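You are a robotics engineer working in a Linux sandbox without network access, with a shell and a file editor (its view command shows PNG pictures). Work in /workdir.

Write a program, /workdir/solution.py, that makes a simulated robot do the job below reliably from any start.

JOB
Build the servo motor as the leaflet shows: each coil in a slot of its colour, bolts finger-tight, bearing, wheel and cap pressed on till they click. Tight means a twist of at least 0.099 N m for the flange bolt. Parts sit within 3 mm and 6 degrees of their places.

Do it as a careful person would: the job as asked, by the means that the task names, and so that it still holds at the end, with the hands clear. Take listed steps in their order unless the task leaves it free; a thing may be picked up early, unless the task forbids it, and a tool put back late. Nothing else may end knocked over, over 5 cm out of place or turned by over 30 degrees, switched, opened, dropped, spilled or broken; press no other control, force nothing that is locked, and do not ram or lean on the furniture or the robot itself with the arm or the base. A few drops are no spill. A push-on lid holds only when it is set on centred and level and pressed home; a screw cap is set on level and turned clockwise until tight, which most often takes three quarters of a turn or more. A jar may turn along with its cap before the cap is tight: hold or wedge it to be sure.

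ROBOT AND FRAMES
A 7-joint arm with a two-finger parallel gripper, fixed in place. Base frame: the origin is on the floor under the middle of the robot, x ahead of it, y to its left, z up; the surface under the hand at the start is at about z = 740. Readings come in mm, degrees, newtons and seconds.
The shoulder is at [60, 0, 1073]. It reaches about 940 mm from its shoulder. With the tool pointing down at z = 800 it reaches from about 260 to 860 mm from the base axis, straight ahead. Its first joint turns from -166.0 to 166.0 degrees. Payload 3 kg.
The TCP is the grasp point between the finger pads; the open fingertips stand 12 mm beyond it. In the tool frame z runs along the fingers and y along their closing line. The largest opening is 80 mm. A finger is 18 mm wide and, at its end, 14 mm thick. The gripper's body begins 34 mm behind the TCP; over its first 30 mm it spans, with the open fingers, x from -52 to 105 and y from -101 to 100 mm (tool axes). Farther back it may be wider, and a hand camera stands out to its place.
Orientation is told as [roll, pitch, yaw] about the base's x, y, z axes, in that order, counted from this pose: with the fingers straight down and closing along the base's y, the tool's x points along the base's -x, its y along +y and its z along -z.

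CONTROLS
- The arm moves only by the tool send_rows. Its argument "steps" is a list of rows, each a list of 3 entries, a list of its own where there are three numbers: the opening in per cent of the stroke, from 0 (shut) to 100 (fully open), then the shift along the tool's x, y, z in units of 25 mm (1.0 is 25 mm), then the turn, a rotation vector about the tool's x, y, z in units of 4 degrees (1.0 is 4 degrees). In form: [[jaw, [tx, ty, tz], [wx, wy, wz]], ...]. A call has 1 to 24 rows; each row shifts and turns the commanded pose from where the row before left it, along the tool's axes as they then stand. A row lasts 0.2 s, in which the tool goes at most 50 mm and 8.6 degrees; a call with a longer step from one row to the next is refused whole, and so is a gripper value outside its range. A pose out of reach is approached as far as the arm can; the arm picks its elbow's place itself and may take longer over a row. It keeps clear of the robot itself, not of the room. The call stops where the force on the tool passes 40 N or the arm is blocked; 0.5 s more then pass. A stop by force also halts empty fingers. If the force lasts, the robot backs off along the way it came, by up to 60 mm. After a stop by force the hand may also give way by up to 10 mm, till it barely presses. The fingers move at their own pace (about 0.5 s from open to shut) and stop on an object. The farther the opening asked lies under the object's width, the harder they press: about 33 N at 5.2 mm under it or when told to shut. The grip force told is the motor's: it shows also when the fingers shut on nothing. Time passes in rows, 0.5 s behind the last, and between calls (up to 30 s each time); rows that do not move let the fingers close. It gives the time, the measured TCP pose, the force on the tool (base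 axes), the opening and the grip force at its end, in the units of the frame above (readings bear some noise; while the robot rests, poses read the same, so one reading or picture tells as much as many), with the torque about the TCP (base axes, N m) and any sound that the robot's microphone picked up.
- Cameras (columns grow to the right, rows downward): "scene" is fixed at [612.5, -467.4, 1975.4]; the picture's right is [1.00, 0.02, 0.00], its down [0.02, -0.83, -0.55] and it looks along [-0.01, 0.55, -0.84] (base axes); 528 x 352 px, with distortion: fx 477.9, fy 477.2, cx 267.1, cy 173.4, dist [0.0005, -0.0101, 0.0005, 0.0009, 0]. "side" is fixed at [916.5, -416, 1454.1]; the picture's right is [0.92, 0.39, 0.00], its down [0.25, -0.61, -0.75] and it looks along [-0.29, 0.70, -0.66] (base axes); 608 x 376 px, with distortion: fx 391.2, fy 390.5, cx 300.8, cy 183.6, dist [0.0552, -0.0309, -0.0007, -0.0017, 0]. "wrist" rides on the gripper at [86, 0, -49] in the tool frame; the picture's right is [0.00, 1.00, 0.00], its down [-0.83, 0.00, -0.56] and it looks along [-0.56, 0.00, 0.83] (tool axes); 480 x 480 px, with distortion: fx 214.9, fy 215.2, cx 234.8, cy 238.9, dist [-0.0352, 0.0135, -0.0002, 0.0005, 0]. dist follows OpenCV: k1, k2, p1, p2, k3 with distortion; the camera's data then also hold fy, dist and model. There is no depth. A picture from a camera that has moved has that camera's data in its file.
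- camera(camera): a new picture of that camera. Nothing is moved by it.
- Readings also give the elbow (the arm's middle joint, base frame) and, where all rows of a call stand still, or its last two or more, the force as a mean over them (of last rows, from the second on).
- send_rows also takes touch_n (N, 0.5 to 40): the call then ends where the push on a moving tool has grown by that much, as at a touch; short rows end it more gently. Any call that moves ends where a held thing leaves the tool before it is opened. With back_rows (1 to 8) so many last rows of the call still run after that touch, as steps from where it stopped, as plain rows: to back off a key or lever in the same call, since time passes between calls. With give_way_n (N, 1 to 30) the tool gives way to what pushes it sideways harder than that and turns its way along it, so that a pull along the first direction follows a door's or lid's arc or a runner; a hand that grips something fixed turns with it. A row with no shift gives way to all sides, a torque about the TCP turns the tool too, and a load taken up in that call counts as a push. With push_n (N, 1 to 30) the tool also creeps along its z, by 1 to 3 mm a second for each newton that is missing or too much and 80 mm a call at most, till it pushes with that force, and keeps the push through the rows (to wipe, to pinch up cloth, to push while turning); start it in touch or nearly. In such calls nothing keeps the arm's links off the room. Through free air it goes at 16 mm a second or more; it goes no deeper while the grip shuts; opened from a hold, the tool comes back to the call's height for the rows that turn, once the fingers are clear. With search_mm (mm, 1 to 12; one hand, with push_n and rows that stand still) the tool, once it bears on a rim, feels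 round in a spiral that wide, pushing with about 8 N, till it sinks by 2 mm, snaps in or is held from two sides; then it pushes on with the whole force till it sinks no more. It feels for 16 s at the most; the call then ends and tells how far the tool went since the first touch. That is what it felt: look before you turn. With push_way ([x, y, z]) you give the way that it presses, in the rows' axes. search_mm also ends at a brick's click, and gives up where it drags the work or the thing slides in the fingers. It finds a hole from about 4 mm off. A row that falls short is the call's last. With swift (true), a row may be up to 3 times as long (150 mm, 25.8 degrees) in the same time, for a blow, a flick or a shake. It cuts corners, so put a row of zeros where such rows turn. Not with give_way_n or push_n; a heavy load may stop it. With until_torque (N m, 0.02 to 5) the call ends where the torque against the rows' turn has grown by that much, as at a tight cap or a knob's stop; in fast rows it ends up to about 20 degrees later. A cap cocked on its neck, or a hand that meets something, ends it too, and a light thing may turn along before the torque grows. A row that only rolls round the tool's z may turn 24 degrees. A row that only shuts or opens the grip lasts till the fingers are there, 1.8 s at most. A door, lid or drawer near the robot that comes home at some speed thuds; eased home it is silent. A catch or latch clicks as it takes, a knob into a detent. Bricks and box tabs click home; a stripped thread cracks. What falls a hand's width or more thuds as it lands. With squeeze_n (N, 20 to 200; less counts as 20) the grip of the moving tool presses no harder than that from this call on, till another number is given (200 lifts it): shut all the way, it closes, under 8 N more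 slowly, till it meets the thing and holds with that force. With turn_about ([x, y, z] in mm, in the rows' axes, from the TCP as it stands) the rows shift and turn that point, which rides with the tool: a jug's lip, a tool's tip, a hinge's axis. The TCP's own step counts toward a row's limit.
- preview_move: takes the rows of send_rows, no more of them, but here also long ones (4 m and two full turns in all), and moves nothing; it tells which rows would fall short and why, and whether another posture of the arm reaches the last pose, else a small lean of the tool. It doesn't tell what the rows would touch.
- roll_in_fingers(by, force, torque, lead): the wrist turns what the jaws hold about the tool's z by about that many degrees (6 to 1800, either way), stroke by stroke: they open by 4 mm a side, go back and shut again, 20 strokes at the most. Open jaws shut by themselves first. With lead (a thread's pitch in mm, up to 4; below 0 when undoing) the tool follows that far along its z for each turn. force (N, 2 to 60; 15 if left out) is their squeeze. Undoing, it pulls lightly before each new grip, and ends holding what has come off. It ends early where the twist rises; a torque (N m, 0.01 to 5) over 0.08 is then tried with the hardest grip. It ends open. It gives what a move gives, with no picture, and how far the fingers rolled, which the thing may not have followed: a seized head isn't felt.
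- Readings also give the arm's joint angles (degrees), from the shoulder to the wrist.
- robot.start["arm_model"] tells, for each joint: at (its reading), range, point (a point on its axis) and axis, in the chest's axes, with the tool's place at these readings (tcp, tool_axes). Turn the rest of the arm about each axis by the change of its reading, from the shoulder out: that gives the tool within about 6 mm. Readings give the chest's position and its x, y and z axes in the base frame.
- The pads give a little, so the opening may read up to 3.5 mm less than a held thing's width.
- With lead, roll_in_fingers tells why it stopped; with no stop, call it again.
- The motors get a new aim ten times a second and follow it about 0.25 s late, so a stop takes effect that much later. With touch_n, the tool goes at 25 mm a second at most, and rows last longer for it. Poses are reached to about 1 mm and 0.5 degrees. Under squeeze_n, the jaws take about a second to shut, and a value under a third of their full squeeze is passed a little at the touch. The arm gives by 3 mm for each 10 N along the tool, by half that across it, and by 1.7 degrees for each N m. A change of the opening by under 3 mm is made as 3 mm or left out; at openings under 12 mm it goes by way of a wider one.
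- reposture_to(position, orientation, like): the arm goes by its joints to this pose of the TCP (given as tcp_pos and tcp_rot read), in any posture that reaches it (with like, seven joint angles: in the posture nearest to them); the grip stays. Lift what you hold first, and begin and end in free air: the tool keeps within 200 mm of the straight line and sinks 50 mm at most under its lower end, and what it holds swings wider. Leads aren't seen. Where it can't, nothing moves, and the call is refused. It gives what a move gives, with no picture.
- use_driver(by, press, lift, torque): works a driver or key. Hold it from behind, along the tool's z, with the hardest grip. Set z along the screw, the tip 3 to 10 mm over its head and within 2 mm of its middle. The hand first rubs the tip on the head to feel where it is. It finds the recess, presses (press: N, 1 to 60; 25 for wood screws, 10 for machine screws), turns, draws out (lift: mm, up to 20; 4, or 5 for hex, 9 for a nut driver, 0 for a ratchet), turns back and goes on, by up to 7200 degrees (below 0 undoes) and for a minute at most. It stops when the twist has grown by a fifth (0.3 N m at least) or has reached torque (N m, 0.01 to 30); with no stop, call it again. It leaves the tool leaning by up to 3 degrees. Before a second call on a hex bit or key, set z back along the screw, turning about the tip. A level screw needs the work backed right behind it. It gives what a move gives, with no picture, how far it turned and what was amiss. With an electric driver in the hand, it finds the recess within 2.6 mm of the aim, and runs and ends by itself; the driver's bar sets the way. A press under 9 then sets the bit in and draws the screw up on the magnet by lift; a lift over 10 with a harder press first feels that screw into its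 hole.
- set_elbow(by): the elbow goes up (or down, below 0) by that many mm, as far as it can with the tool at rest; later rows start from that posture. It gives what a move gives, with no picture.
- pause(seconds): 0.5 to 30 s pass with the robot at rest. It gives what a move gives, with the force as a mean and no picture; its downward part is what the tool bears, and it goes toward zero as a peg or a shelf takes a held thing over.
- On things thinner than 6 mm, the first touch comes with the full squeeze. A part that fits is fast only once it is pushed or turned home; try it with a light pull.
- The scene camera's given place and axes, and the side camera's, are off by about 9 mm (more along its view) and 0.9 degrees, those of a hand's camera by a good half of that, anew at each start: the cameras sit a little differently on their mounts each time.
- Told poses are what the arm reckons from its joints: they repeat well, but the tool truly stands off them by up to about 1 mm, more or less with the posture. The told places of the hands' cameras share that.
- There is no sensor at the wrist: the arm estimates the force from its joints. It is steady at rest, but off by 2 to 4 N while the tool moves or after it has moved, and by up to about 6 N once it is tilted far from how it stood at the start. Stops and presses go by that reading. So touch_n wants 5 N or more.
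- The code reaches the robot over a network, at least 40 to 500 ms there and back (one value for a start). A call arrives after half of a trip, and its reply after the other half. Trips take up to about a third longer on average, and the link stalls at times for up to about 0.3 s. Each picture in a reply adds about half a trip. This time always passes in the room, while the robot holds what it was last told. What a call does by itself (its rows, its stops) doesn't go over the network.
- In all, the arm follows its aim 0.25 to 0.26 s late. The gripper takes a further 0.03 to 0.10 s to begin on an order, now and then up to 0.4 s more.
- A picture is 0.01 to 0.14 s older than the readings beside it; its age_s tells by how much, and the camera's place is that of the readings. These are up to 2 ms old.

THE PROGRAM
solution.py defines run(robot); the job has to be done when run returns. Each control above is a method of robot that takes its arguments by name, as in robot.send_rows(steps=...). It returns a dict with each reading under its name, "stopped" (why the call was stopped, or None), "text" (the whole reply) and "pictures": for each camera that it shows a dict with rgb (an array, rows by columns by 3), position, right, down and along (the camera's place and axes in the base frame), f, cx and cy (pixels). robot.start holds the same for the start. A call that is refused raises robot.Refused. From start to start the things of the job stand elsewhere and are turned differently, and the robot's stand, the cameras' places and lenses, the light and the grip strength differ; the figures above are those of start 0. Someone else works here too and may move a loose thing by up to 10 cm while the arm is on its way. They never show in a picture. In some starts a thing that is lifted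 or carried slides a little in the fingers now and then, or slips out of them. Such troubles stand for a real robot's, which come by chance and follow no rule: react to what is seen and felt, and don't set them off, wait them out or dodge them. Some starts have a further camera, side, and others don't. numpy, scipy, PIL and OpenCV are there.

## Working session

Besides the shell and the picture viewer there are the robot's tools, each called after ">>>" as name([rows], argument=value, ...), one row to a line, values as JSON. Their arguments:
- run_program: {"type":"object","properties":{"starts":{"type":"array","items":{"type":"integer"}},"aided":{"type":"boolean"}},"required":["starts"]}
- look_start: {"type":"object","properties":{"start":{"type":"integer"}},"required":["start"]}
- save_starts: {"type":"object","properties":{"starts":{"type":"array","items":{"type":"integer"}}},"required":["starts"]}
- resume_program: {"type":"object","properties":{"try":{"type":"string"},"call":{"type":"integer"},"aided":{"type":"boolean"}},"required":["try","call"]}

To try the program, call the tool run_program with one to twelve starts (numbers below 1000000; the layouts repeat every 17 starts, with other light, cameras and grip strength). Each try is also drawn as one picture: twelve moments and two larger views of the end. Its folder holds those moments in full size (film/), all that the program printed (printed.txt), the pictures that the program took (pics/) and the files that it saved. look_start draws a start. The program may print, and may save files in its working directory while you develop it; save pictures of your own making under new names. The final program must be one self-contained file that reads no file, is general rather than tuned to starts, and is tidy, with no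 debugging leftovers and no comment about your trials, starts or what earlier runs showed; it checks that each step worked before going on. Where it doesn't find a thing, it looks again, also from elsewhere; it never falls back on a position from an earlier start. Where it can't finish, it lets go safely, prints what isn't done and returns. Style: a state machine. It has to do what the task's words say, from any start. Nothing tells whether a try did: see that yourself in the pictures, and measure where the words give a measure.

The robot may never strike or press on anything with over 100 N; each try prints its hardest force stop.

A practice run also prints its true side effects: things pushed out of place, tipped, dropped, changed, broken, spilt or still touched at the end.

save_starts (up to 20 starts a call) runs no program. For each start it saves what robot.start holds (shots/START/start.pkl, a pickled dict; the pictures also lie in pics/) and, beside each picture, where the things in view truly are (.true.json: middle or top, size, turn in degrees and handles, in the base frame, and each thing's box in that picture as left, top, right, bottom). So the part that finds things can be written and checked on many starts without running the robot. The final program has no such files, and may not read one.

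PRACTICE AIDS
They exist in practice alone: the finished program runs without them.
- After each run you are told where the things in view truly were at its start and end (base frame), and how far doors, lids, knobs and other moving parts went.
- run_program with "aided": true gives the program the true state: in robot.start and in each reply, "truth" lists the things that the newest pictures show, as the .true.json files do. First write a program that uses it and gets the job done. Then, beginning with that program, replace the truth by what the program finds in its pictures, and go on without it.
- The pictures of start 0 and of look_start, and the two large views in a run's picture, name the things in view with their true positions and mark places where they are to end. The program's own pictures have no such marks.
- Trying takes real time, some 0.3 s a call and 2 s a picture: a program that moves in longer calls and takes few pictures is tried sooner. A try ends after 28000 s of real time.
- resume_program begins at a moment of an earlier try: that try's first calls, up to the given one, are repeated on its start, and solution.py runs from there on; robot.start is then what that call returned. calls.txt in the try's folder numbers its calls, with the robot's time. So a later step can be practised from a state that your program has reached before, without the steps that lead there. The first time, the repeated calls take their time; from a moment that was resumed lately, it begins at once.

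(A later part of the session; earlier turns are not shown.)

```bash
cd /workdir; cat src/m_job.py; cat src/z_dev.py; cat build.sh
```

```text
# ------------------------------------------------------------------------------------------------------------ the job

Step = namedtuple('Step', 'model level entry push clicks')
"""A part's foot is at 'level' over the bench when it is home, and clear of the motor at 'entry'."""
STEPS = ([Step(COILS[colour], 52, 116, 10, False) for colour in (RED, YELLOW, BLUE) for _ in range(3)]
         + [Step(RING, 108, 117, 8, False), Step(ROTOR, 16, 125, 10, False), Step(BEARING, 126, 160, 30, True),
            Step(REAR, 91.5, 160, 12, False)] + [Step(BOLT, 91, 133, 8, False)] * 4
         + [Step(WHEEL, 148, 161, 26, True), Step(CAP, 128.5, 160, 28, True)])
SLOT_RADIUS, MOTOR_LEVELS = 37.7, (126, 108, 48)
BOLT_TORQUES, BOLT_LEAD, BOLT_HOME = (0.2, 0.2, 0.2, 0.2, 0.14, 0.14), 1.25, 82.5
PATIENCE, AWKWARD = 16, 21.0
SET_DOWN = {BOLT: [[(1, 0, 0.08), (-1, 0, 0.08)]], ROTOR: [[X, -X]], CAP: [[Z], [X, -X]],
            **{coil: [[Z], [X, (0.33, 1, 0), (0.33, -1, 0)], [(-0.3, 1, 0), (-0.3, -1, 0)], [-X]]
               for coil in COILS.values()}}
"""Which directions of a part are best brought to point up when it is put down, and which will do after that."""
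Target = namedtuple('Target', 'goals extras entry push home')
"""Poses to bring a part to, their costs, the level that it is lowered from, the push, and whether it is home there."""


class Trouble(Exception):
    """A move has not gone as planned."""


class Job:
    """The state machine. Each state is a method that gives the next one."""

    def __init__(self, robot):
        self.start, self.arm, self.planner = robot.start, Arm(robot), Planner(Kinematics(robot.start))
        self.bench = Bench(self.planner.kinematics.shoulder * [1, 1, 0] + TABLE * Z)
        self.steps, self.slots, self.loose_bolts = list(STEPS), [], []
        self.part = self.hold = self.plan = self.target = self.clue = self.stroke = None
        self.views, self.sight, self.seated = [], np.zeros(3), False
        self.attempts = self.misses = self.rounds = self.mishaps = self.sweeps = 0
        self.failures = Counter()

    def run(self):
        state = self.survey
        while state:
            try:
                state = state()
            except (Trouble, self.arm.robot.Refused):
                self.mishaps += 1
                state = self.recover if self.mishaps < 4 * PATIENCE else self.report

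    # Moving and looking

    def others(self):
        return self.bench.things(self.part)

    def obstacles(self):
        return self.bench.things() if self.hold is None else self.others()

    def watch_load(self):
        if self.hold is not None:
            self.part.pose = self.arm.pose @ self.hold
            if self.arm.opening <= self.plan.grip.width - 5:
                raise Trouble

    def travel(self, stop):
        arm = self.arm
        load = np.zeros((0, 3)) if self.hold is None else carry(self.hold, self.part.model.shell[::12])
        for _ in range(4):
            postures, poses = self.planner.route(arm.joints, arm.pose, stop, arm.opening, load, self.obstacles())
            arm.follow(poses[1:])
            self.watch_load()
            if 'force' in arm.stopped:
                raise Trouble
            move, spin = difference(poses, arm.pose)
            planned = postures[np.argmin(length(move) + 6 * length(spin))]
            drift, here = abs(arm.joints - planned).max(), arm.pose
            if drift > (25 if arm.is_at(stop.pose, 8) else 8):
                for joints in np.linspace(arm.joints, planned, int(drift / 33) + 2)[1:]:
                    arm.reposture(here, joints)
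                    self.watch_load()
            if arm.is_at(stop.pose, 8):
                return
        self.planner.dead_ends.append(stop.joints)
        raise Trouble

    def beside(self, stop, tool):
        """The stop at another pose of the tool, near a known one."""
        return stop._replace(pose=tool, joints=self.planner.kinematics.solve(tool[None], stop.joints, False)[0][0])

    def look_at(self, points, things, distance, count=1, eyes=()):
        """New views of the points from different sides."""
        views = []
        for _ in range(count):
            stop = self.planner.viewpoint(points, self.bench.things(), things, self.arm.joints, distance,
                                          [*eyes, *(view.eye for view in views)])
            if stop:
                self.arm.jaw = 100.0
                self.travel(stop)
                views.append(self.arm.look())
        return views

    def look_at_thing(self, thing, count=1, eyes=()):
        points = carry(thing.pose, thing.model.shell[::len(thing.model.shell) // 30])
        return self.look_at(points, self.bench.things(thing), 125 + thing.model.radius, count, eyes)

    def look_around(self, place):
        points = place * [1, 1, 0] + 100 * heading(spread(0, 360, 30)) + (TABLE + 10) * Z
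        return self.look_at(points, self.bench.things(), 260, 4)

    def look_at_motor(self, count):
        housing = self.bench.the(HOUSING)
        return self.look_at(carry(housing.pose, 56 * heading(spread(0, 360, 20)) + 96 * Z), [housing], 200, count)

    def look_for(self, model, clue):
        """Looks for missing parts around a clue, or else all over the bench; and for those of a model on the motor."""
        bench, motor = self.bench, self.bench.the(HOUSING).pose[:3, 3]
        clue = None if clue is None else clue * [1, 1, 0] + TABLE * Z
        bench.take_stock(self.sweep() if clue is None else self.look_around(clue), self.wanted(), clue)
        views = []
        for level in MOTOR_LEVELS * int(clue is None or length(clue - motor) < 130):
            if self.missing(model):
                views = views or self.look_at_motor(4)
                bench.find(bench.stack(views, motor + level * Z), views, model, 1)

    def sweep(self):
        """Views of the whole bench: outward in one arc, and straight down in a wider one."""
        scene, angles = View(self.start['pictures']['scene']), np.arange(-70, 111, 5.0)
        places = self.bench.base + heading(angles)[:, None] * np.arange(300, 900, 20.0)[:, None]
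        mat = angles[(sample(classify(scene.rgb), scene.project(places)[0])[..., MAT] > 128).mean(1) > 0.25]
        low, high = np.array([mat.min(), mat.max()]) + (0, 9, -9)[self.sweeps % 3]
        self.sweeps += 1
        inner = turn(Z, spread(low, high, 28)[::-1]) @ shift(390, 0, 275) @ DOWN
        outer = turn(Z, spread(low, high, 19)) @ shift(690, 0, 300) @ pose(np.c_[-Y, -X, -Z]) @ inverse(CAMERA_MOUNT)
        poses, views = shift(self.bench.base) @ np.concatenate([inner, outer]), []
        self.arm.jaw = 100.0
        for tool, cost, joints in zip(poses, *self.planner.appraise(poses, 80, self.bench.things(), 10.0, False)):
            if np.isfinite(cost):
                with contextlib.suppress(Trouble):
                    self.travel(Stop(tool, joints, 80, cost))
                views.append(self.arm.look())
        return views

    def measure_in_hand(self, view):
        """Finds how the part sits in the fingers, about as expected or slid, and tells how well the view shows that."""
        model, axes, others, expected = self.part.model, self.arm.pose[:3, :3], self.others(), self.arm.pose @ self.hold
        steady, slid = Thing(model, expected), Thing(model, expected)
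        fit(steady, [view], others, (1, 0.3, 1, 1, 1.5, 1), axes=axes)
        doubt = ((4, 0.4, 4, 1, 3, 1) if model is BOLT else (6, 2.5, 6, 5, 12, 3) if model in COILS.values()
                 else (6, 0.4, 6, 1.5, 12, 1.5))
        grope(slid, [view], others, doubt, axes, rounds=7)
        fit(slid, [view], others, doubt, axes=axes, prior=aligned(model, expected, slid.pose))
        steady.score, slid.score = (rate(trial, [view], others) or 0 for trial in (steady, slid))
        best = slid if slid.score > (1.1 + 0.025 * length(slid.middle - steady.middle)) * steady.score + 0.05 else steady
        self.part.pose = aligned(model, best.pose, expected)
        self.hold = inverse(self.arm.pose) @ self.part.pose
        return best.score

    # Where parts go

    def seats(self):
        """The free places in the motor for the part of this step."""
        step, housing = self.steps[0], self.bench.the(HOUSING).pose
        if step.model is BOLT:
            holes = self.bench.the(REAR).pose @ shift(LUG_PLACES)
            seats = shift(holes[:, :3, 3] * [1, 1, 0] + (TABLE + step.level) * Z)
        elif step.model in COILS.values():
            angles = np.array([angle for angle, colour in self.slots if COILS[colour] is step.model], float)
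            seats = housing @ turn(Z, angles) @ shift(SLOT_RADIUS, 0, step.level)
        else:
            seats = housing[None] @ shift(step.level * Z)
        taken = [thing.pose[:2, 3] for thing in self.bench.fitted if thing.model is step.model]
        return np.array([seat for seat in seats if all(length(seat[:2, 3] - place) > 12 for place in taken)])

    def home(self):
        """Where the hand takes the part of this step. A bolt is let go when it is well into its hole."""
        step = self.steps[0]
        short = np.array([17.0, 21, 24, 27]) if step.model is BOLT else np.zeros(1)
        goals = (self.seats()[:, None] @ turns_of(step.model)).reshape(-1, 4, 4)
        return Target((shift(short[:, None] * Z)[:, None] @ goals).reshape(-1, 4, 4),
                      np.repeat(0.25 * (short - short[0]), len(goals)), TABLE + step.entry, step.push, True)

    def resting_places(self):
        """Where the part may be put down to be gripped anew, the most useful first."""
        model, stand = self.part.model, self.bench.the(STAND)
        spots = shift(self.bench.free_spots(self.part))[:, None] @ turn(Z, np.arange(0, 360, 30))
        if model is ROTOR and stand and (self.part.tilt > 8 or self.hold is not None):
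            yield Target(stand.pose @ shift(6 * Z) @ turns_of(model), 0, TABLE + 43, 8, False)
        for group in SET_DOWN.get(model, [[Z]]):
            goals = (spots[:, :, None] @ np.array([resting(model, up) for up in group])).reshape(-1, 4, 4)
            outward = (goals[:, :3, 2] * unit((goals[:, :3, 3] - self.bench.base) * [1, 1, 0])).sum(1)
            yield Target(goals, 8 * (outward - outward.min()), None, 0, False)

    # States

    def survey(self):
        """Looks over the bench and finds the motor, and what stands tall around it."""
        if self.sweeps == 3:
            return self.finish
        self.views = self.sweep()
        self.arm.mount = Calibration(self.views).mount
        self.bench.find_fixtures(self.views)
        self.bench.take_stock(self.views, Counter([ROTOR]))
        return self.study if self.bench.the(HOUSING) else self.survey

    def study(self):
        """Looks at the motor from all round, learns from it how the camera sits, and finds its slots and the parts."""
        bench, housing = self.bench, self.bench.the(HOUSING)
        close = self.look_at_motor(5)
        views = self.views + close
        calibration = Calibration(views)
        bench.find_fixtures(views)
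        housing = bench.the(HOUSING)
        if housing is None or len(close) < 3:
            return self.survey
        housing.pose = shift(housing.pose[:3, 3]) @ turn(Z, bearing_of(housing.pose[:3, 0]))
        grope(housing, close, bench.things(housing), (4, 4, 2, 0.01, 0.01, 3), rounds=7)
        fit(housing, close, bench.things(housing), (4, 4, 2, 0.01, 0.01, 3))
        calibration.anchor(housing, close, bench.things(housing))
        self.arm.mount = calibration.mount
        for thing in bench.things(housing):
            fit(thing, best_views(thing, views, bench.things(thing)), bench.things(thing), (3, 3, 1.5, 0.01, 0.01, 2))
        self.slots = read_slots(housing, close, bench.things(housing))
        bench.take_stock(views, self.wanted())
        return self.choose

    def wanted(self):
        return Counter(step.model for step in self.steps)

    def missing(self, model):
        return self.wanted()[model] > sum(thing.model is model for thing in self.bench.loose)

    def choose(self):
        """Takes up the next step of the leaflet, with the handiest of its parts."""
        self.part = self.hold = None
        self.attempts, self.rounds = self.attempts + 1, self.rounds + 1
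        if self.attempts > PATIENCE or self.rounds > 8 * PATIENCE:
            return self.finish
        if self.loose_bolts and not self.wanted()[BOLT]:
            return self.tighten
        if not self.steps:
            return self.finish
        parts = [thing for thing in self.bench.loose if thing.model is self.steps[0].model]
        if not parts:
            return self.search
        self.part = min(parts, key=lambda thing: 500 * self.failures[thing] - 500 * thing.score
                        + length(thing.middle - self.bench.base))
        return self.inspect

    def search(self):
        """Looks for missing parts: around where one was last seen, or else all over the bench."""
        clue, self.clue = self.clue, None
        self.look_for(self.steps[0].model, clue)
        return self.choose

    def lose(self):
        """Notes that the part is not where it was thought to be."""
        self.bench.loose.remove(self.part)
        self.clue, self.part, self.hold = self.part.middle, None, None
        return self.search

    def inspect(self):
        """Takes a close look at the part."""
        self.views = self.look_at_thing(self.part, 1 if self.part.tilt < 8 else 2)
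        if (self.bench.confirm(self.part, self.views) or 0) < 0.8 * PLAUSIBLE:
            self.bench.mistakes.append(self.part)
            return self.lose
        return self.prepare

    def prepare(self):
        """Plans to take the part to the motor, or else to where it can be gripped better, or to clear its way."""
        part, others, wanted = self.part, self.others(), self.part.model is self.steps[0].model
        unsure = part.model is BOLT and self.bench.leans(part) and self.attempts < PATIENCE / 2
        for self.target in [self.home()] * int(wanted and not unsure) + list(self.resting_places()):
            self.plan = self.planner.plan(part, *self.target[:2], others, self.target.home)
            if self.plan:
                break
        awkward = not self.plan or (self.plan.pick.cost > AWKWARD - 6 * self.misses and self.attempts % 3)
        if awkward and part.middle[2] < TABLE + 24:
            self.stroke = self.planner.rake(part, self.bench)
            if self.stroke:
                return self.rake
        if self.plan:
            return self.approach
        self.failures[part] += 1
        neighbours = [thing for thing in self.bench.loose if thing.model is not part.model
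                      and length(thing.middle - part.middle) < thing.model.radius + 100]
        if wanted and neighbours and self.failures[part] > 1:
            self.part = min(neighbours, key=lambda thing: length(thing.middle - part.middle) + 99 * self.failures[thing])
            return self.inspect
< truncated lines 286-385 >
...ght) @ self.above(0), shift(self.sight) @ self.plan.place.pose
        if target.home and model in (BEARING, REAR):
            tip = carry(self.bench.the(ROTOR).pose, ROTOR.height * Z[None])[0]
            entry = shift((tip - self.plan.goal[:3, 3]) * [1, 1, 0]) @ entry
        arm.move(shift(6 * Z) @ entry, 15.0)
        arm.move(entry)
        rest, tries = arm.force, self.failures[self.part]
        clicks, within = target.home and self.steps[0].clicks, 4.0 if model is BOLT else 2.0

        def short():
            self.watch_load()
            return arm.pose[2, 3] - place[2, 3]

        arm.creep(shift((-2.5 if target.push else -8) * Z) @ place, 7.0)
        if clicks:
            arm.press(target.push, (3, 5)[tries % 2] if short() > 4 and (tries or model is WHEEL) else None)
        for search in (None, 3, 5):
            if target.push and not clicks and short() > within - 0.6:
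                arm.press(target.push, search)
        self.seated = (short() < within and length((arm.pose - place)[:2, 3]) < 7) or (clicks and arm.clicked)
        arm.unload(rest)
        if self.seated or not target.push:
            return self.release
        self.failures[self.part] += 1
        arm.move(shift((entry[2, 3] + 22 - arm.pose[2, 3]) * Z) @ arm.pose, 12.0)
        self.watch_load()
        return self.carry if self.failures[self.part] % 4 and target.home else self.put_back

    def release(self):
        """Lets go of the part and draws back."""
        arm = self.arm
        self.watch_load()
        arm.open_to(self.plan.place.opening)
        self.hold = None
        if self.part.model is BOLT:
            arm.open_to(24)
        arm.move(arm.pose @ shift(0, 0, -25), 10.0)
        arm.jaw = max(arm.jaw, 70.0)
        arm.move(arm.pose @ shift(0, 0, 25 - STAND_OFF))
        return self.check if self.target.home else self.choose

    def check(self):
        """Makes sure that the part sits in its place: it is seen there, or it was felt there and is nowhere else."""
        part, others, clicks = self.part, self.others(), self.steps[0].clicks
        seat = min(self.seats(), key=lambda seat: length(seat[:3, 3] - part.pose[:3, 3]))
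        seat, self.views = aligned(part.model, seat, part.pose), [self.arm.look()]
        part.pose = seat
        for more in (part.model in (ROTOR, BEARING, REAR, BOLT) or not self.seated, 2):
            self.views += self.look_at_thing(part, more, [view.eye for view in self.views])
            part.pose, doubt = seat, (1, 1, 1, 1.5, 1.5, 1.5)
            grope(part, self.views, others, doubt)
            fit(part, self.views, others, doubt, prior=aligned(part.model, seat, part.pose))
            move, spin = difference(aligned(part.model, seat, part.pose), part.pose)
            part.score = rate(part, self.views, others) or 0
            seen = part.score > 1.3 * PLAUSIBLE and length(move) < 4 and length(spin) < 6
            if seen:
                break
        if not seen or part.model not in (ROTOR, REAR):
            part.pose = seat
        if not seen and not (clicks and self.arm.clicked):
            self.bench.loose.remove(part)
            self.bench.fitted.append(part)
            try:
                self.look_for(part.model, part.middle)
            finally:
                self.bench.fitted.remove(part)
            if not self.seated or not self.missing(part.model):
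                return self.choose
            self.bench.loose.append(part)
        return self.push_home if clicks and not self.arm.clicked else self.accept

    def push_home(self):
        """Presses with the fingertips on a part that has not clicked while it was held."""
        arm, part = self.arm, self.part
        grip = Grip(shift(0, 0, part.model.height + FINGERTIP) @ DOWN, 14, 0, True)
        _, stop = self.planner.places(grip, part.pose @ turns_of(part.model), 0, self.others(), arm.joints)
        arm.jaw = 15 / 0.8
        self.travel(self.beside(stop, shift(40 * Z) @ stop.pose))
        arm.creep(shift(-3 * Z) @ stop.pose)
        arm.press(30)
        if not arm.clicked:
            arm.move(shift(-2 * Z) @ arm.pose)
        home = arm.clicked or abs(arm.pose[2, 3] - stop.pose[2, 3]) < 2
        arm.move(shift(55 * Z) @ arm.pose, 15.0)
        return self.accept if home else self.choose

    def accept(self):
        """Ticks off the step."""
        bench, part = self.bench, self.part
        bench.loose.remove(part)
        bench.fitted.append(part)
        if part.model in (BEARING, REAR):
            bench.the(ROTOR).pose = self.straightened(bench.the(ROTOR), self.views)
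        self.loose_bolts += [part] * (part.model is BOLT)
        self.steps.pop(0)
        self.attempts = self.misses = 0
        return self.choose

    def straightened(self, rotor, views):
        """The pose of the rotor once something has been pressed onto it."""
        seen = Thing(ROTOR, rotor.pose)
        grope(seen, views, self.bench.things(rotor), (1, 1, 0.3, 1, 1, 0.1))
        fit(seen, views, self.bench.things(rotor), (1, 1, 0.3, 1, 1, 0.1))
        return seen.pose

    def tighten(self):
        """Turns a bolt in with the fingers till it is down and tight."""
        arm, bolt = self.arm, self.loose_bolts[0]
        goals = shift(bolt.pose[:3, 3]) @ turns_of(BOLT)
        _, stop = self.planner.places(HEAD_GRIP, goals, 0, self.bench.things(bolt), arm.joints)
        arm.jaw = 26 / 0.8
        self.travel(self.beside(stop, shift(40 * Z) @ stop.pose))
        arm.creep(stop.pose)
        arm.open_to(0)
        there, tight, rolled = abs(arm.opening - HEAD_GRIP.width) < 5, False, 0.0
        thread = bolt.pose[2, 3] - TABLE - BOLT_HOME
        for torque in BOLT_TORQUES * int(there):
            rolled += arm.roll(1800, torque, BOLT_LEAD)
            depth = min(rolled / 360 * BOLT_LEAD, thread)
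            tight = 'twist' in arm.stopped and (depth > thread - 3 or torque < BOLT_TORQUES[0])
            if tight:
                break
            arm.creep(pose(arm.pose[:3, :3], stop.pose[:3, 3] - depth * Z))
        arm.open_to(26)
        arm.move(shift(45 * Z) @ arm.pose, 15.0)
        self.loose_bolts.pop(0)
        if not there:
            self.bench.fitted.remove(bolt)
            self.steps.insert(0, next(step for step in STEPS if step.model is BOLT))
            return self.choose
        bolt.pose = shift(*bolt.pose[:2, 3], TABLE + BOLT_HOME)
        self.loose_bolts += [bolt] * (not tight)
        self.attempts = 0 if tight else self.attempts + 2
        return self.choose

    def recover(self):
        """Gets clear after a mishap. A part that is still held is put down, and any other is looked for again."""
        arm, carried = self.arm, self.hold is not None
        held = carried and arm.opening > self.plan.grip.width - 5
        self.attempts += 1
        if held and self.attempts > PATIENCE:
            arm.creep(shift((TABLE - arm.pose[2, 3]) * Z) @ arm.pose)
            held = False
        if not held:
            self.hold = None
            arm.open_to(max(arm.opening + 12, 30))
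        arm.move(shift(40 * Z) @ arm.pose, 15.0)
        if held:
            return self.put_back
        if not self.slots:
            return self.survey
        if carried and self.target.home and length((self.part.pose - self.plan.goal)[:2, 3]) < 12:
            return self.check
        if carried:
            back = (self.plan.pick.pose - self.part.pose)[:3, 3]
            self.part.pose = shift(min(length(back), 150) * unit(back)) @ self.part.pose
        return self.lose if self.part in self.bench.loose else self.choose

    def finish(self):
        """Takes the hand out of the way."""
        self.arm.move(shift(60 * Z) @ self.arm.pose)
        return self.report

    def report(self):
        """Tells what is left to do."""
        left = [f'{count} x {model.name}' for model, count in self.wanted().items()]
        left += [f'tightening {len(self.loose_bolts)} x bolt'] * bool(self.loose_bolts)
        print('Not done: ' + ', '.join(left) if left else 'The motor is built.')


def run(robot):
    Job(robot).run()


# ---- development logging
import pickle,time,traceback,resource
np.set_printoptions(suppress=True,linewidth=250,precision=1)
LOG=open('log.txt','w');DATA=dict(pics=[],states=[]);T0=time.time()
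def log(*a): print(*a,file=LOG,flush=True)
class Spy:
    def __init__(s,r): s.r=r;s.start=r.start;s.Refused=r.Refused;s.t=0;s.n=0;s.job=None
    def __getattr__(s,name):
        def call(**k):
            s.n+=1
            try: d=getattr(s.r,name)(**k)
            except s.r.Refused as e: log('   REFUSED',name,e);raise
            s.t=d.get('time') or s.t;J=s.job
            if name=='camera':
                p=dict(d['pictures']['wrist']);p['rgb']=cv2.imencode('.png',np.ascontiguousarray(p['rgb']))[1];p.update(tool=J.arm.pose,w=J.arm.opening,state=len(DATA['states'])-1,truth=d.get('truth'),hold=J.hold)
                DATA['pics'].append(p);e=''
                if J.part is not None and d.get('truth'):
                    c=[x for x in d['truth'] if J.part.model.name in x['name']];m=J.part.middle if J.hold is None else carry(J.arm.pose@J.hold,J.part.model.middle[None])[0]
                    if c: x=min(c,key=lambda x:length(m-x['centre']));e=f"true {x['centre']} yaw{x['yaw']} tilt{x['tilt']}"
                log('   pic',len(DATA['pics'])-1,e)
            else:
                extra=[l for l in d['text'].split('\n') if 'joints allow' not in l and not l.startswith(('time','tcp_','contact_f','moment','grip_w','grasp_f','joint a','elbow','chest','stops so','mean f'))]
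                o={a:b for a,b in k.items() if a not in('steps','push_way','position','orientation','like')}
                log(f"   #{s.n} t{s.t:.0f} {name[:4]}{len(k.get('steps',[])) or ''}",o or '',np.array(d['tcp_pos']),'F',np.array(d['contact_force']),'w',d['grip_width'],' | '.join(extra)[:500 if name[:4]=='roll' else 200])
                if name[:4]=='roll' and not DATA.get('r'): DATA['r']=1;log('   keys',{a:b for a,b in d.items() if a not in('text','truth')})
                if name[:4]=='roll' and 'fingers rolled' not in d: import re;log('   NOKEY');d['fingers rolled']=float(re.search('fingers rolled: ([-0-9.]+)',d['text'])[1])
            return d
        return call
def spy_state(name):
    f=getattr(Job,name)
    def g(s):
        p=s.part
        DATA['states'].append(dict(name=name,mount=s.arm.mount,slots=s.slots,steps=len(s.steps),hold=s.hold,part=p and (p.model.name,p.pose),**{k:[(t.model.name,t.pose,t.score) for t in getattr(s.bench,k)] for k in('fixed','loose','fitted')}))
        log(f'{name.upper()} [{len(DATA["states"])-1}]',*((p.model.name,p.middle,f'yaw{bearing_of(p.pose[:3,0]):.1f} tilt{p.tilt:.1f} s{p.score or 0:.2f}') if p else ()),f'real{time.time()-T0:.0f} cpu{time.process_time():.0f}')
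        try: r=f(s)
        except Trouble: log('  TROUBLE',traceback.format_exc().strip().split('\n')[-4:-2]);raise
        if name in('study','search'): log('  ',*(f'{t.model.name}{t.middle.round()}t{t.tilt:.0f}s{t.score:.2f}' for t in s.bench.loose+s.bench.fixed[:1]),s.slots[:3] if name=='study' else '')
        if name=='prepare' and s.plan: P=s.plan;log(f'   plan home={s.target.home} w{P.grip.width} grip{P.grip.cost:.1f} pick{P.pick.cost:.1f}/{angle_between(P.pick.pose[:3,2],-Z):.0f} open{P.pick.opening:.0f} place{P.place.cost:.1f}/{angle_between(P.place.pose[:3,2],-Z):.0f}',P.goal[:3,3])
        if name=='carry' and r.__name__=='insert': log('   goal',s.plan.goal[:3,3],'sight',s.sight)
        if name=='check' and p: log('   checked',DATA.get('fit'),f'tilt{p.tilt:.1f} yaw{bearing_of(p.pose[:3,0]):.1f} s{p.score or 0:.2f}')
        return r
    g.__name__=name;setattr(Job,name,g)
for n in 'survey study choose search lose inspect prepare rake approach grasp carry put_back insert release check push_home accept tighten recover finish'.split(): spy_state(n)
def _m(s,view,f=Job.measure_in_hand):
    b=s.part.pose=s.arm.pose@s.hold;r=f(s,view);R=s.arm.pose[:3,:3];c=shift(s.part.model.middle);m,w=difference(b@c,s.part.pose@c)
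    log('   inhand',m@R,w@R,f's{r:.2f}',s.part.middle,f'tilt{s.part.tilt:.1f}');return r
Job.measure_in_hand=_m
def _c(s,t,v,f=Bench.confirm):
    a=t.middle;r=f(s,t,v)
    if len(v)<4: log('   confirm',t.model.name,t.middle-a,f'tilt{t.tilt:.0f}',r and round(r,2))
    return r
Bench.confirm=_c
def _r(t,v,o,f=rate):
    DATA['fit']=(t.middle,round(float(t.tilt),1));return f(t,v,o)
rate=_r
import fcntl,ctypes,gc
def heavy(name):
    f=getattr(Bench,name)
    def g(s,*a,**k):
        while True:
            for i in range(2):
                h=open(f'/tmp/slot{i}','a')
                try: fcntl.flock(h,fcntl.LOCK_EX|fcntl.LOCK_NB)
                except OSError: h.close();continue
                try: return f(s,*a,**k)
                finally: View.features.cache_clear();gc.collect();ctypes.CDLL('libc.so.6').malloc_trim(0);h.close()
            View.features.cache_clear();ctypes.CDLL('libc.so.6').malloc_trim(0);import select;select.select([],[],[],2)
    setattr(Bench,name,g)
heavy('take_stock');heavy('find_fixtures')
def skip(J):
    f=Job.finish
    def finish(s):
        if s.slots and s.attempts>PATIENCE and (s.steps or s.loose_bolts) and DATA.setdefault('skips',0)<2 and not (s.steps and s.steps[0].model in (ROTOR,REAR)):
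            DATA['skips']+=1;log('SKIP');(s.loose_bolts if s.loose_bolts and not s.wanted()[BOLT] else s.steps).pop(0);s.attempts=0;return s.choose
        return f(s)
    Job.finish=finish
def run(robot):
    S=Spy(robot)
    if RESUME: D=pickle.load(open(f'/workdir/runs/{RESUME[0]}/log.pkl','rb'));S.start={**D['start'],**{k:v for k,v in robot.start.items() if k!='pictures'}}
    J=S.job=Job(S)
    if RESUME: restore(J,D,RESUME[1])
    DEV(J)
    try: J.run()
    except Exception: log(traceback.format_exc());print(traceback.format_exc()[-600:])
    log('END t',S.t,'mem',resource.getrusage(0).ru_maxrss//1000,'cpu',time.process_time())
    DATA['start']=S.start;pickle.dump(DATA,open('log.pkl','wb'))
def restore(J,D,k):
    M={m.name:m for m in [HOUSING,LEAFLET,TRAY,RACK,POST,STAND,REAR,CAP,RING,ROTOR,BEARING,WHEEL,BOLT,*COILS.values()]};S=D['states'][k];V=[]
    for p in D['pics']:
        if p['state']==0: DATA['pics'].append(p);p=dict(p,rgb=cv2.imdecode(p['rgb'],1));V.append(View(p,p['tool'],p['w']));V[-1].mount(S['mount'])
    J.bench.trace_outline(V);J.arm.mount=S['mount'];J.slots=S['slots'];J.steps=J.steps[-S['steps']:];J.arm.jaw=min(100,J.arm.opening/.8);J.sweeps=1
    for n in('fixed','loose','fitted'): setattr(J.bench,n,[Thing(M[m],p,score=c) for m,p,c in S[n]])
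    J.loose_bolts=[t for t in J.bench.fitted if t.model is BOLT and t.pose[2,3]>TABLE+88]
    DATA['states'].append(S);J.survey=J.choose
def only(J,n):
    f=Job.choose;left=len(J.steps)-n
    Job.choose=lambda s: f(s) if len(s.steps)>left else None
RESUME=None
def DEV(J): pass
cd /workdir; cat src/[a-y]_*.py > lib.py; cat lib.py src/z_dev.py > solution.py; [ -n "$1" ] && echo "$1" >> solution.py; true
```

```bash
cd /workdir; sed -n 283,388p src/m_job.py; cat src/j_grips.py src/l_arm.py
```

```text
        if wanted and neighbours and self.failures[part] > 1:
            self.part = min(neighbours, key=lambda thing: length(thing.middle - part.middle) + 99 * self.failures[thing])
            return self.inspect
        return self.choose

    def rake(self):
        """Draws a part that is hemmed in into the open with the shut fingers."""
        arm, (stop, way) = self.arm, self.stroke
        arm.open_to(0)
        self.travel(self.beside(stop, stop.pose @ shift(0, 0, -STAND_OFF)))
        if arm.creep(stop.pose) or arm.is_at(stop.pose, 2.5):
            arm.follow(line(arm.pose, shift(way) @ stop.pose, 5.0), touch_n=14.0)
            arm.move(shift(-3 * unit(way)) @ arm.pose)
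        arm.move(arm.pose @ shift(0, 0, -STAND_OFF), 15.0)
        return self.lose

    def approach(self):
        """Brings the open hand before the part, and makes sure that the part is still there."""
        part, pick, expected = self.part, self.plan.pick, self.part.pose
        self.arm.jaw = max(pick.opening, 50) / 0.8
        self.travel(self.beside(pick, pick.pose @ shift(0, 0, -STAND_OFF)))
        view = self.arm.look()
        self.views.append(view)
        self.bench.confirm(part, self.views)
        score = rate(part, [view], self.others())
        if score is not None and score < 0.6 * PLAUSIBLE:
            return self.lose
        tool = aligned(part.model, part.pose, expected) @ inverse(expected) @ pick.pose
        move, spin = difference(pick.pose, tool)
        if max(length(move), length(spin) / 2) > 3:
            return self.prepare if len(self.views) < 5 else self.choose
        self.plan = self.plan._replace(pick=pick._replace(pose=tool))
        return self.grasp

    def grasp(self):
        """Closes in on the part, shuts the fingers on it and lifts it."""
        arm, part, pick, grip = self.arm, self.part, self.plan.pick, self.plan.grip
        arm.open_to(pick.opening)
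        arm.clicked = self.seated = False
        if any(arm.creep(pick.pose) or arm.is_at(pick.pose, 2.5) for _ in range(2)):
            arm.open_to(0)
        if abs(arm.opening - grip.width) > 4.7:
            self.misses += 1
            arm.open_to(pick.opening)
            arm.move(pick.pose @ shift(0, 0, -STAND_OFF), 15.0)
            return self.lose
        self.plan = self.plan._replace(grip=grip._replace(width=max(grip.width, arm.opening)))
        self.hold = squared(aligned(part.model, inverse(arm.pose) @ part.pose, inverse(grip.pose)), grip)
        arm.move(shift(60 * Z) @ arm.pose, 15.0)
        self.watch_load()
        return self.carry if self.measure_in_hand(arm.look()) > 0.6 * PLAUSIBLE else self.put_back

    def aim(self):
        """Chooses the best goal for the part as it now sits in the fingers, and tells whether there is one."""
        grip = self.plan.grip._replace(pose=inverse(self.hold))
        goal, place = self.planner.places(grip, *self.target[:2], self.others(), self.arm.joints)
        if np.isfinite(place.cost):
            self.plan = self.plan._replace(goal=goal, place=place)
        return np.isfinite(place.cost)

    def above(self, height):
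        """The tool's pose that holds the part so much higher than where it is to be lowered from."""
        goal = self.plan.goal
        return shift((height + (self.target.entry - goal[2, 3] if self.target.entry else 12)) * Z) @ self.plan.place.pose

    def carry(self):
        """Takes the part to just over its goal, and checks there how it sits in the fingers."""
        for looks in range(4):
            if not self.aim() and self.target.home:
                return self.put_back
            if looks and self.arm.is_at(self.above(22), 5):
                break
            self.travel(self.beside(self.plan.place, self.above(22)))
            view = self.arm.look()
            self.measure_in_hand(view)
            self.sight = self.sighting(view)
        return self.insert

    def sighting(self, view):
        """How far from where it was reckoned the hand's camera now sees that which takes the part."""
        guide = self.bench.the({BEARING: ROTOR, REAR: ROTOR, BOLT: REAR, WHEEL: REAR, CAP: REAR}.get(self.part.model,
                                                                                                    HOUSING))
        if not self.target.home or guide is None:
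            return np.zeros(3)
        seen = Thing(guide.model, guide.pose)
        fit(seen, [view], self.bench.things(guide), (0.5, 0.5, 0.3, 0.01, 0.01, 0.1))
        return (seen.middle - guide.middle) * [1, 1, 0]

    def put_back(self):
        """Finds a place to put the part down, as it cannot go on with this grip; if need be, the one it came from."""
        self.failures[self.part] += 1
        for self.target in self.resting_places():
            if self.aim():
                return self.carry
        origin = self.plan.pick._replace(opening=self.plan.grip.width + 6)
        self.plan = self.plan._replace(goal=origin.pose @ self.hold, place=origin)
        self.target = Target(self.plan.goal[None], 0, None, 0, False)
        return self.carry

    def insert(self):
        """Lowers the part by feel, and presses it home."""
        arm, target, model = self.arm, self.target, self.part.model
        entry, place = shift(self.sight) @ self.above(0), shift(self.sight) @ self.plan.place.pose
        if target.home and model in (BEARING, REAR):
            tip = carry(self.bench.the(ROTOR).pose, ROTOR.height * Z[None])[0]
            entry = shift((tip - self.plan.goal[:3, 3]) * [1, 1, 0]) @ entry


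# -------------------------------------------------------------------------------------------------- ways to hold things

Grip = namedtuple('Grip', 'pose width cost final')
"""The tool's pose in a model's axes and the width between the pads. A final grip will do for fitting the part."""


def dip(tilt):
    """How far the fingers of a tilted tool reach below its grasp point."""
    return FINGERTIP * abs(np.cos(np.radians(tilt))) + 9 * abs(np.sin(np.radians(tilt)))


def pinch(frame, width, tilt, x, z, cost, final=False, flips=(0,)):
    """Grips that close along a frame's y. They come down its z, or from its x side by so much tilt."""
    return [Grip(frame @ shift(x, 0, z) @ turn(Y, tilt) @ DOWN @ turn(Z, flip), width, cost, final) for flip in flips]


def top_grips(width, level, frames=(np.eye(4),), limit=45, cost=0.0):
    """Grips from above whose fingertips end at a level."""
    return [grip for frame in frames for tilt in (0, 10, -10, 20, -20, 30, -30, 40, -40, 50, -50)
            for grip in pinch(frame, width, tilt, 0, level + dip(tilt), cost + (tilt / 15) ** 2, abs(tilt) <= limit)]


def side_grips(width, levels, tilts, beyond, frames=(np.eye(4),), cost=0.0, final=False):
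    """Grips from the side whose fingertips reach so far beyond the frame's z axis."""
    return [grip for frame in frames for level in levels for tilt in tilts for i, depth in enumerate(beyond)
            for grip in pinch(frame, width, tilt, dip(90 - tilt) - depth, level, cost + 2 * i, final, (0, 180))]


def coil_grips():
    """A coil is fitted by its flanges from above. One that lies is taken aslant, so that it can be stood up."""
    radial, across = [turn(Z, 90), turn(Z, -90)], [shift(6, 0, 0), shift(6, 0, 0) @ turn(Z, 180)]
    lengthwise = [shift(2, 0, 29) @ turn(X, side) @ turn(Y, spin) for side in (90, -90) for spin in (0, 180)]
    return (top_grips(21, 46, radial, limit=20) + top_grips(21, 49, radial, limit=0, cost=4)
            + side_grips(21, (48, 32), (44, 48, 61, 75, 90, 115, 145, 180), (6, 2, -1), radial, cost=8)
            + top_grips(30, 44, across, limit=-1, cost=16)
            + side_grips(30, (48, 36), (35, 46, 62, 90, 130), (8, 3.1), across, cost=18)
            + side_grips(61, (0,), (45, 60, 90, 120, 135), (6,), lengthwise, cost=22))


def bolt_grips():
    """Best is the shank held aslant, with the fingers just clear of the flange and of the bench."""
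    lying = inverse(resting(BOLT, (1, 0, 0.08))) @ turn(Z, np.array([90, -90]))
    out = (side_grips(8, (34, 24), (75, 90, 110, 130), (4, 2.5, 1), cost=7)
           + side_grips(15, (54,), (35, 45, 65, 90, 115), (5, 3, -2.5), cost=14)
           + top_grips(57, 1.3, lying, limit=-1, cost=9))
    for tilt in (40, 47, 55, 63):
        sine, cosine = np.sin(np.radians(tilt)), np.cos(np.radians(tilt))
        for cost, depth in enumerate((5, 3.5, 2)):
            x = dip(90 - tilt) - depth
            level = 45.5 - (9 + (7 - x) * cosine) / sine
            out += pinch(np.eye(4), 8, tilt, x, level, 2 * cost + ((tilt - 47) / 12) ** 2, True, (0, 180))
    return out


@functools.lru_cache(maxsize=None)
def grips_for(model):
    if model in COILS.values():
        grips = coil_grips()
    else:
        grips = {RING: top_grips(13.5, 5, [shift(0, 33.75, 0), shift(0, -33.75, 0)], limit=30),
                 ROTOR: top_grips(12, 110) + side_grips(50, (62, 68), (45, 52, 60, 75, 90), (9,), cost=8)
                 + side_grips(50, (62, 55), (110, 130, 145), (9, 4), cost=12),
                 BEARING: top_grips(32, 2.5), WHEEL: top_grips(28, 2.5), BOLT: bolt_grips(),
                 REAR: top_grips(44, 40, turn(Z, np.arange(0, 90, 15))),
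                 CAP: top_grips(52, 12) + side_grips(52, (20,), (45, 60, 90, 120, 135, 180), (9,), cost=12)}[model]
    return [grip for grip in grips if model.distance(carry(grip.pose, PALM_POINTS)).min() > 3]


HEAD_GRIP = Grip(shift(0, 0, 62) @ DOWN, 14, 0, True)


def skews_for(model, final):
    """By how much the hand may lean across its pads and twist about the upright, for them to set the thing straight."""
    if model in COILS.values():
        return grid((0, 6, -6, 12, -12), (0,)) if final else grid((0, 9, -9, 17, -17), (0, 15, -15))
    if model is BOLT:
        return grid((0,), (0, 15, -15) + (() if final else (30, -30, 45, -45)))
    return np.zeros((1, 2))


# ------------------------------------------------------------------------------------------------------------ the arm

class Arm:
    """The robot's controls, in terms of poses."""

    def __init__(self, robot):
        self.robot, self.mount, self.jaw, self.clicked = robot, CAMERA_MOUNT, 100.0, False
        self.read(robot.start)

    def read(self, reply, asked=None):
        """Takes in a reply. Rows go on from the motors' aim, which is reckoned from poses asked for and measured."""
        self.pose = pose(Rotation.from_euler('xyz', reply['tcp_rot'], degrees=True).as_matrix(), reply['tcp_pos']) @ DOWN
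        self.joints, self.force = np.array(reply['joint angles']), np.array(reply['contact_force'])
        self.opening, self.stopped = reply['grip_width'], reply.get('stopped') or ''
        self.clicked |= any(sound in str(reply.get('heard')) for sound in ('snap', 'click'))
        if asked is None or self.stopped or not self.is_at(asked, 1.6):
            self.aim, self.samples = self.pose, 1
        else:
            self.samples = min(self.samples + 1, 4)
            self.aim = nudge(asked, *np.divide(difference(asked, self.pose), self.samples))

    def row(self, step=np.eye(4)):
        return [float(self.jaw), (step[:3, 3] / 25).tolist(), (rotation_vector(step[:3, :3]) / 4).tolist()]

    def follow(self, poses, **options):
        """Goes through the poses, and tells whether the tool got to the last."""
        for i in range(0, len(poses), 23):
            some = poses[i:i + 23]
            rows = [self.row(step) for step in inverse(np.concatenate([self.aim[None], some[:-1]])) @ some]
            self.read(self.robot.send_rows(steps=rows + [self.row()], **options), some[-1])
            if self.stopped or not self.is_at(some[-1]):
                return False
        return True

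    def move(self, goal, step=30.0):
        return self.follow(line(self.pose, goal, step, 6.0))

    def creep(self, goal, touch=8.0, gentle=12.0):
        """Goes straight to the goal, over the last stretch very slowly, unless it touches something."""
        whole = max(length(difference(self.pose, goal)[0]), 1e-3)
        near = nudge(self.pose, *np.multiply(difference(self.pose, goal), max(0.0, 1 - gentle / whole)))
        return self.follow(np.concatenate([line(self.pose, near, 12.0, 4.0), line(near, goal, 2.5)]), touch_n=touch)

    def is_at(self, goal, within=4.0):
        move, spin = difference(self.pose, goal)
        return length(move) < within and length(spin) < within

    def open_to(self, opening):
        self.jaw = min(opening / 0.8, 100.0)
        self.read(self.robot.send_rows(steps=[self.row()]), self.aim)

    def press(self, force, search=None):
        options = {'search_mm': search} if search else {}
        self.read(self.robot.send_rows(steps=[self.row()] * 8, push_n=force, push_way=(-self.pose[2, :3]).tolist(),
                                       **options))

    def unload(self, rest):
        """Rises till the tool bears on nothing harder than it did at rest."""
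        for _ in range(4):
            push = self.force[2] - rest[2]
            if push > 3.5:
                self.move(shift(0.3 * push * Z) @ self.aim)

    def reposture(self, goal, joints):
        angles = Rotation.from_matrix((goal @ DOWN)[:3, :3]).as_euler('xyz', degrees=True)
        try:
            self.read(self.robot.reposture_to(position=goal[:3, 3].tolist(), orientation=angles.tolist(),
                                              like=joints.tolist()))
        except self.robot.Refused:
            pass

    def roll(self, angle, torque, lead):
        """Turns what is between the fingers, and tells how far they rolled."""
        reply = self.robot.roll_in_fingers(by=angle, force=40, torque=torque, lead=lead)
        self.read(reply)
        self.jaw = self.opening / 0.8
        return reply['fingers rolled']

    def look(self):
        view = View(self.robot.camera(camera='wrist')['pictures']['wrist'], self.pose, self.opening)
        view.mount(self.mount)
        return view
```

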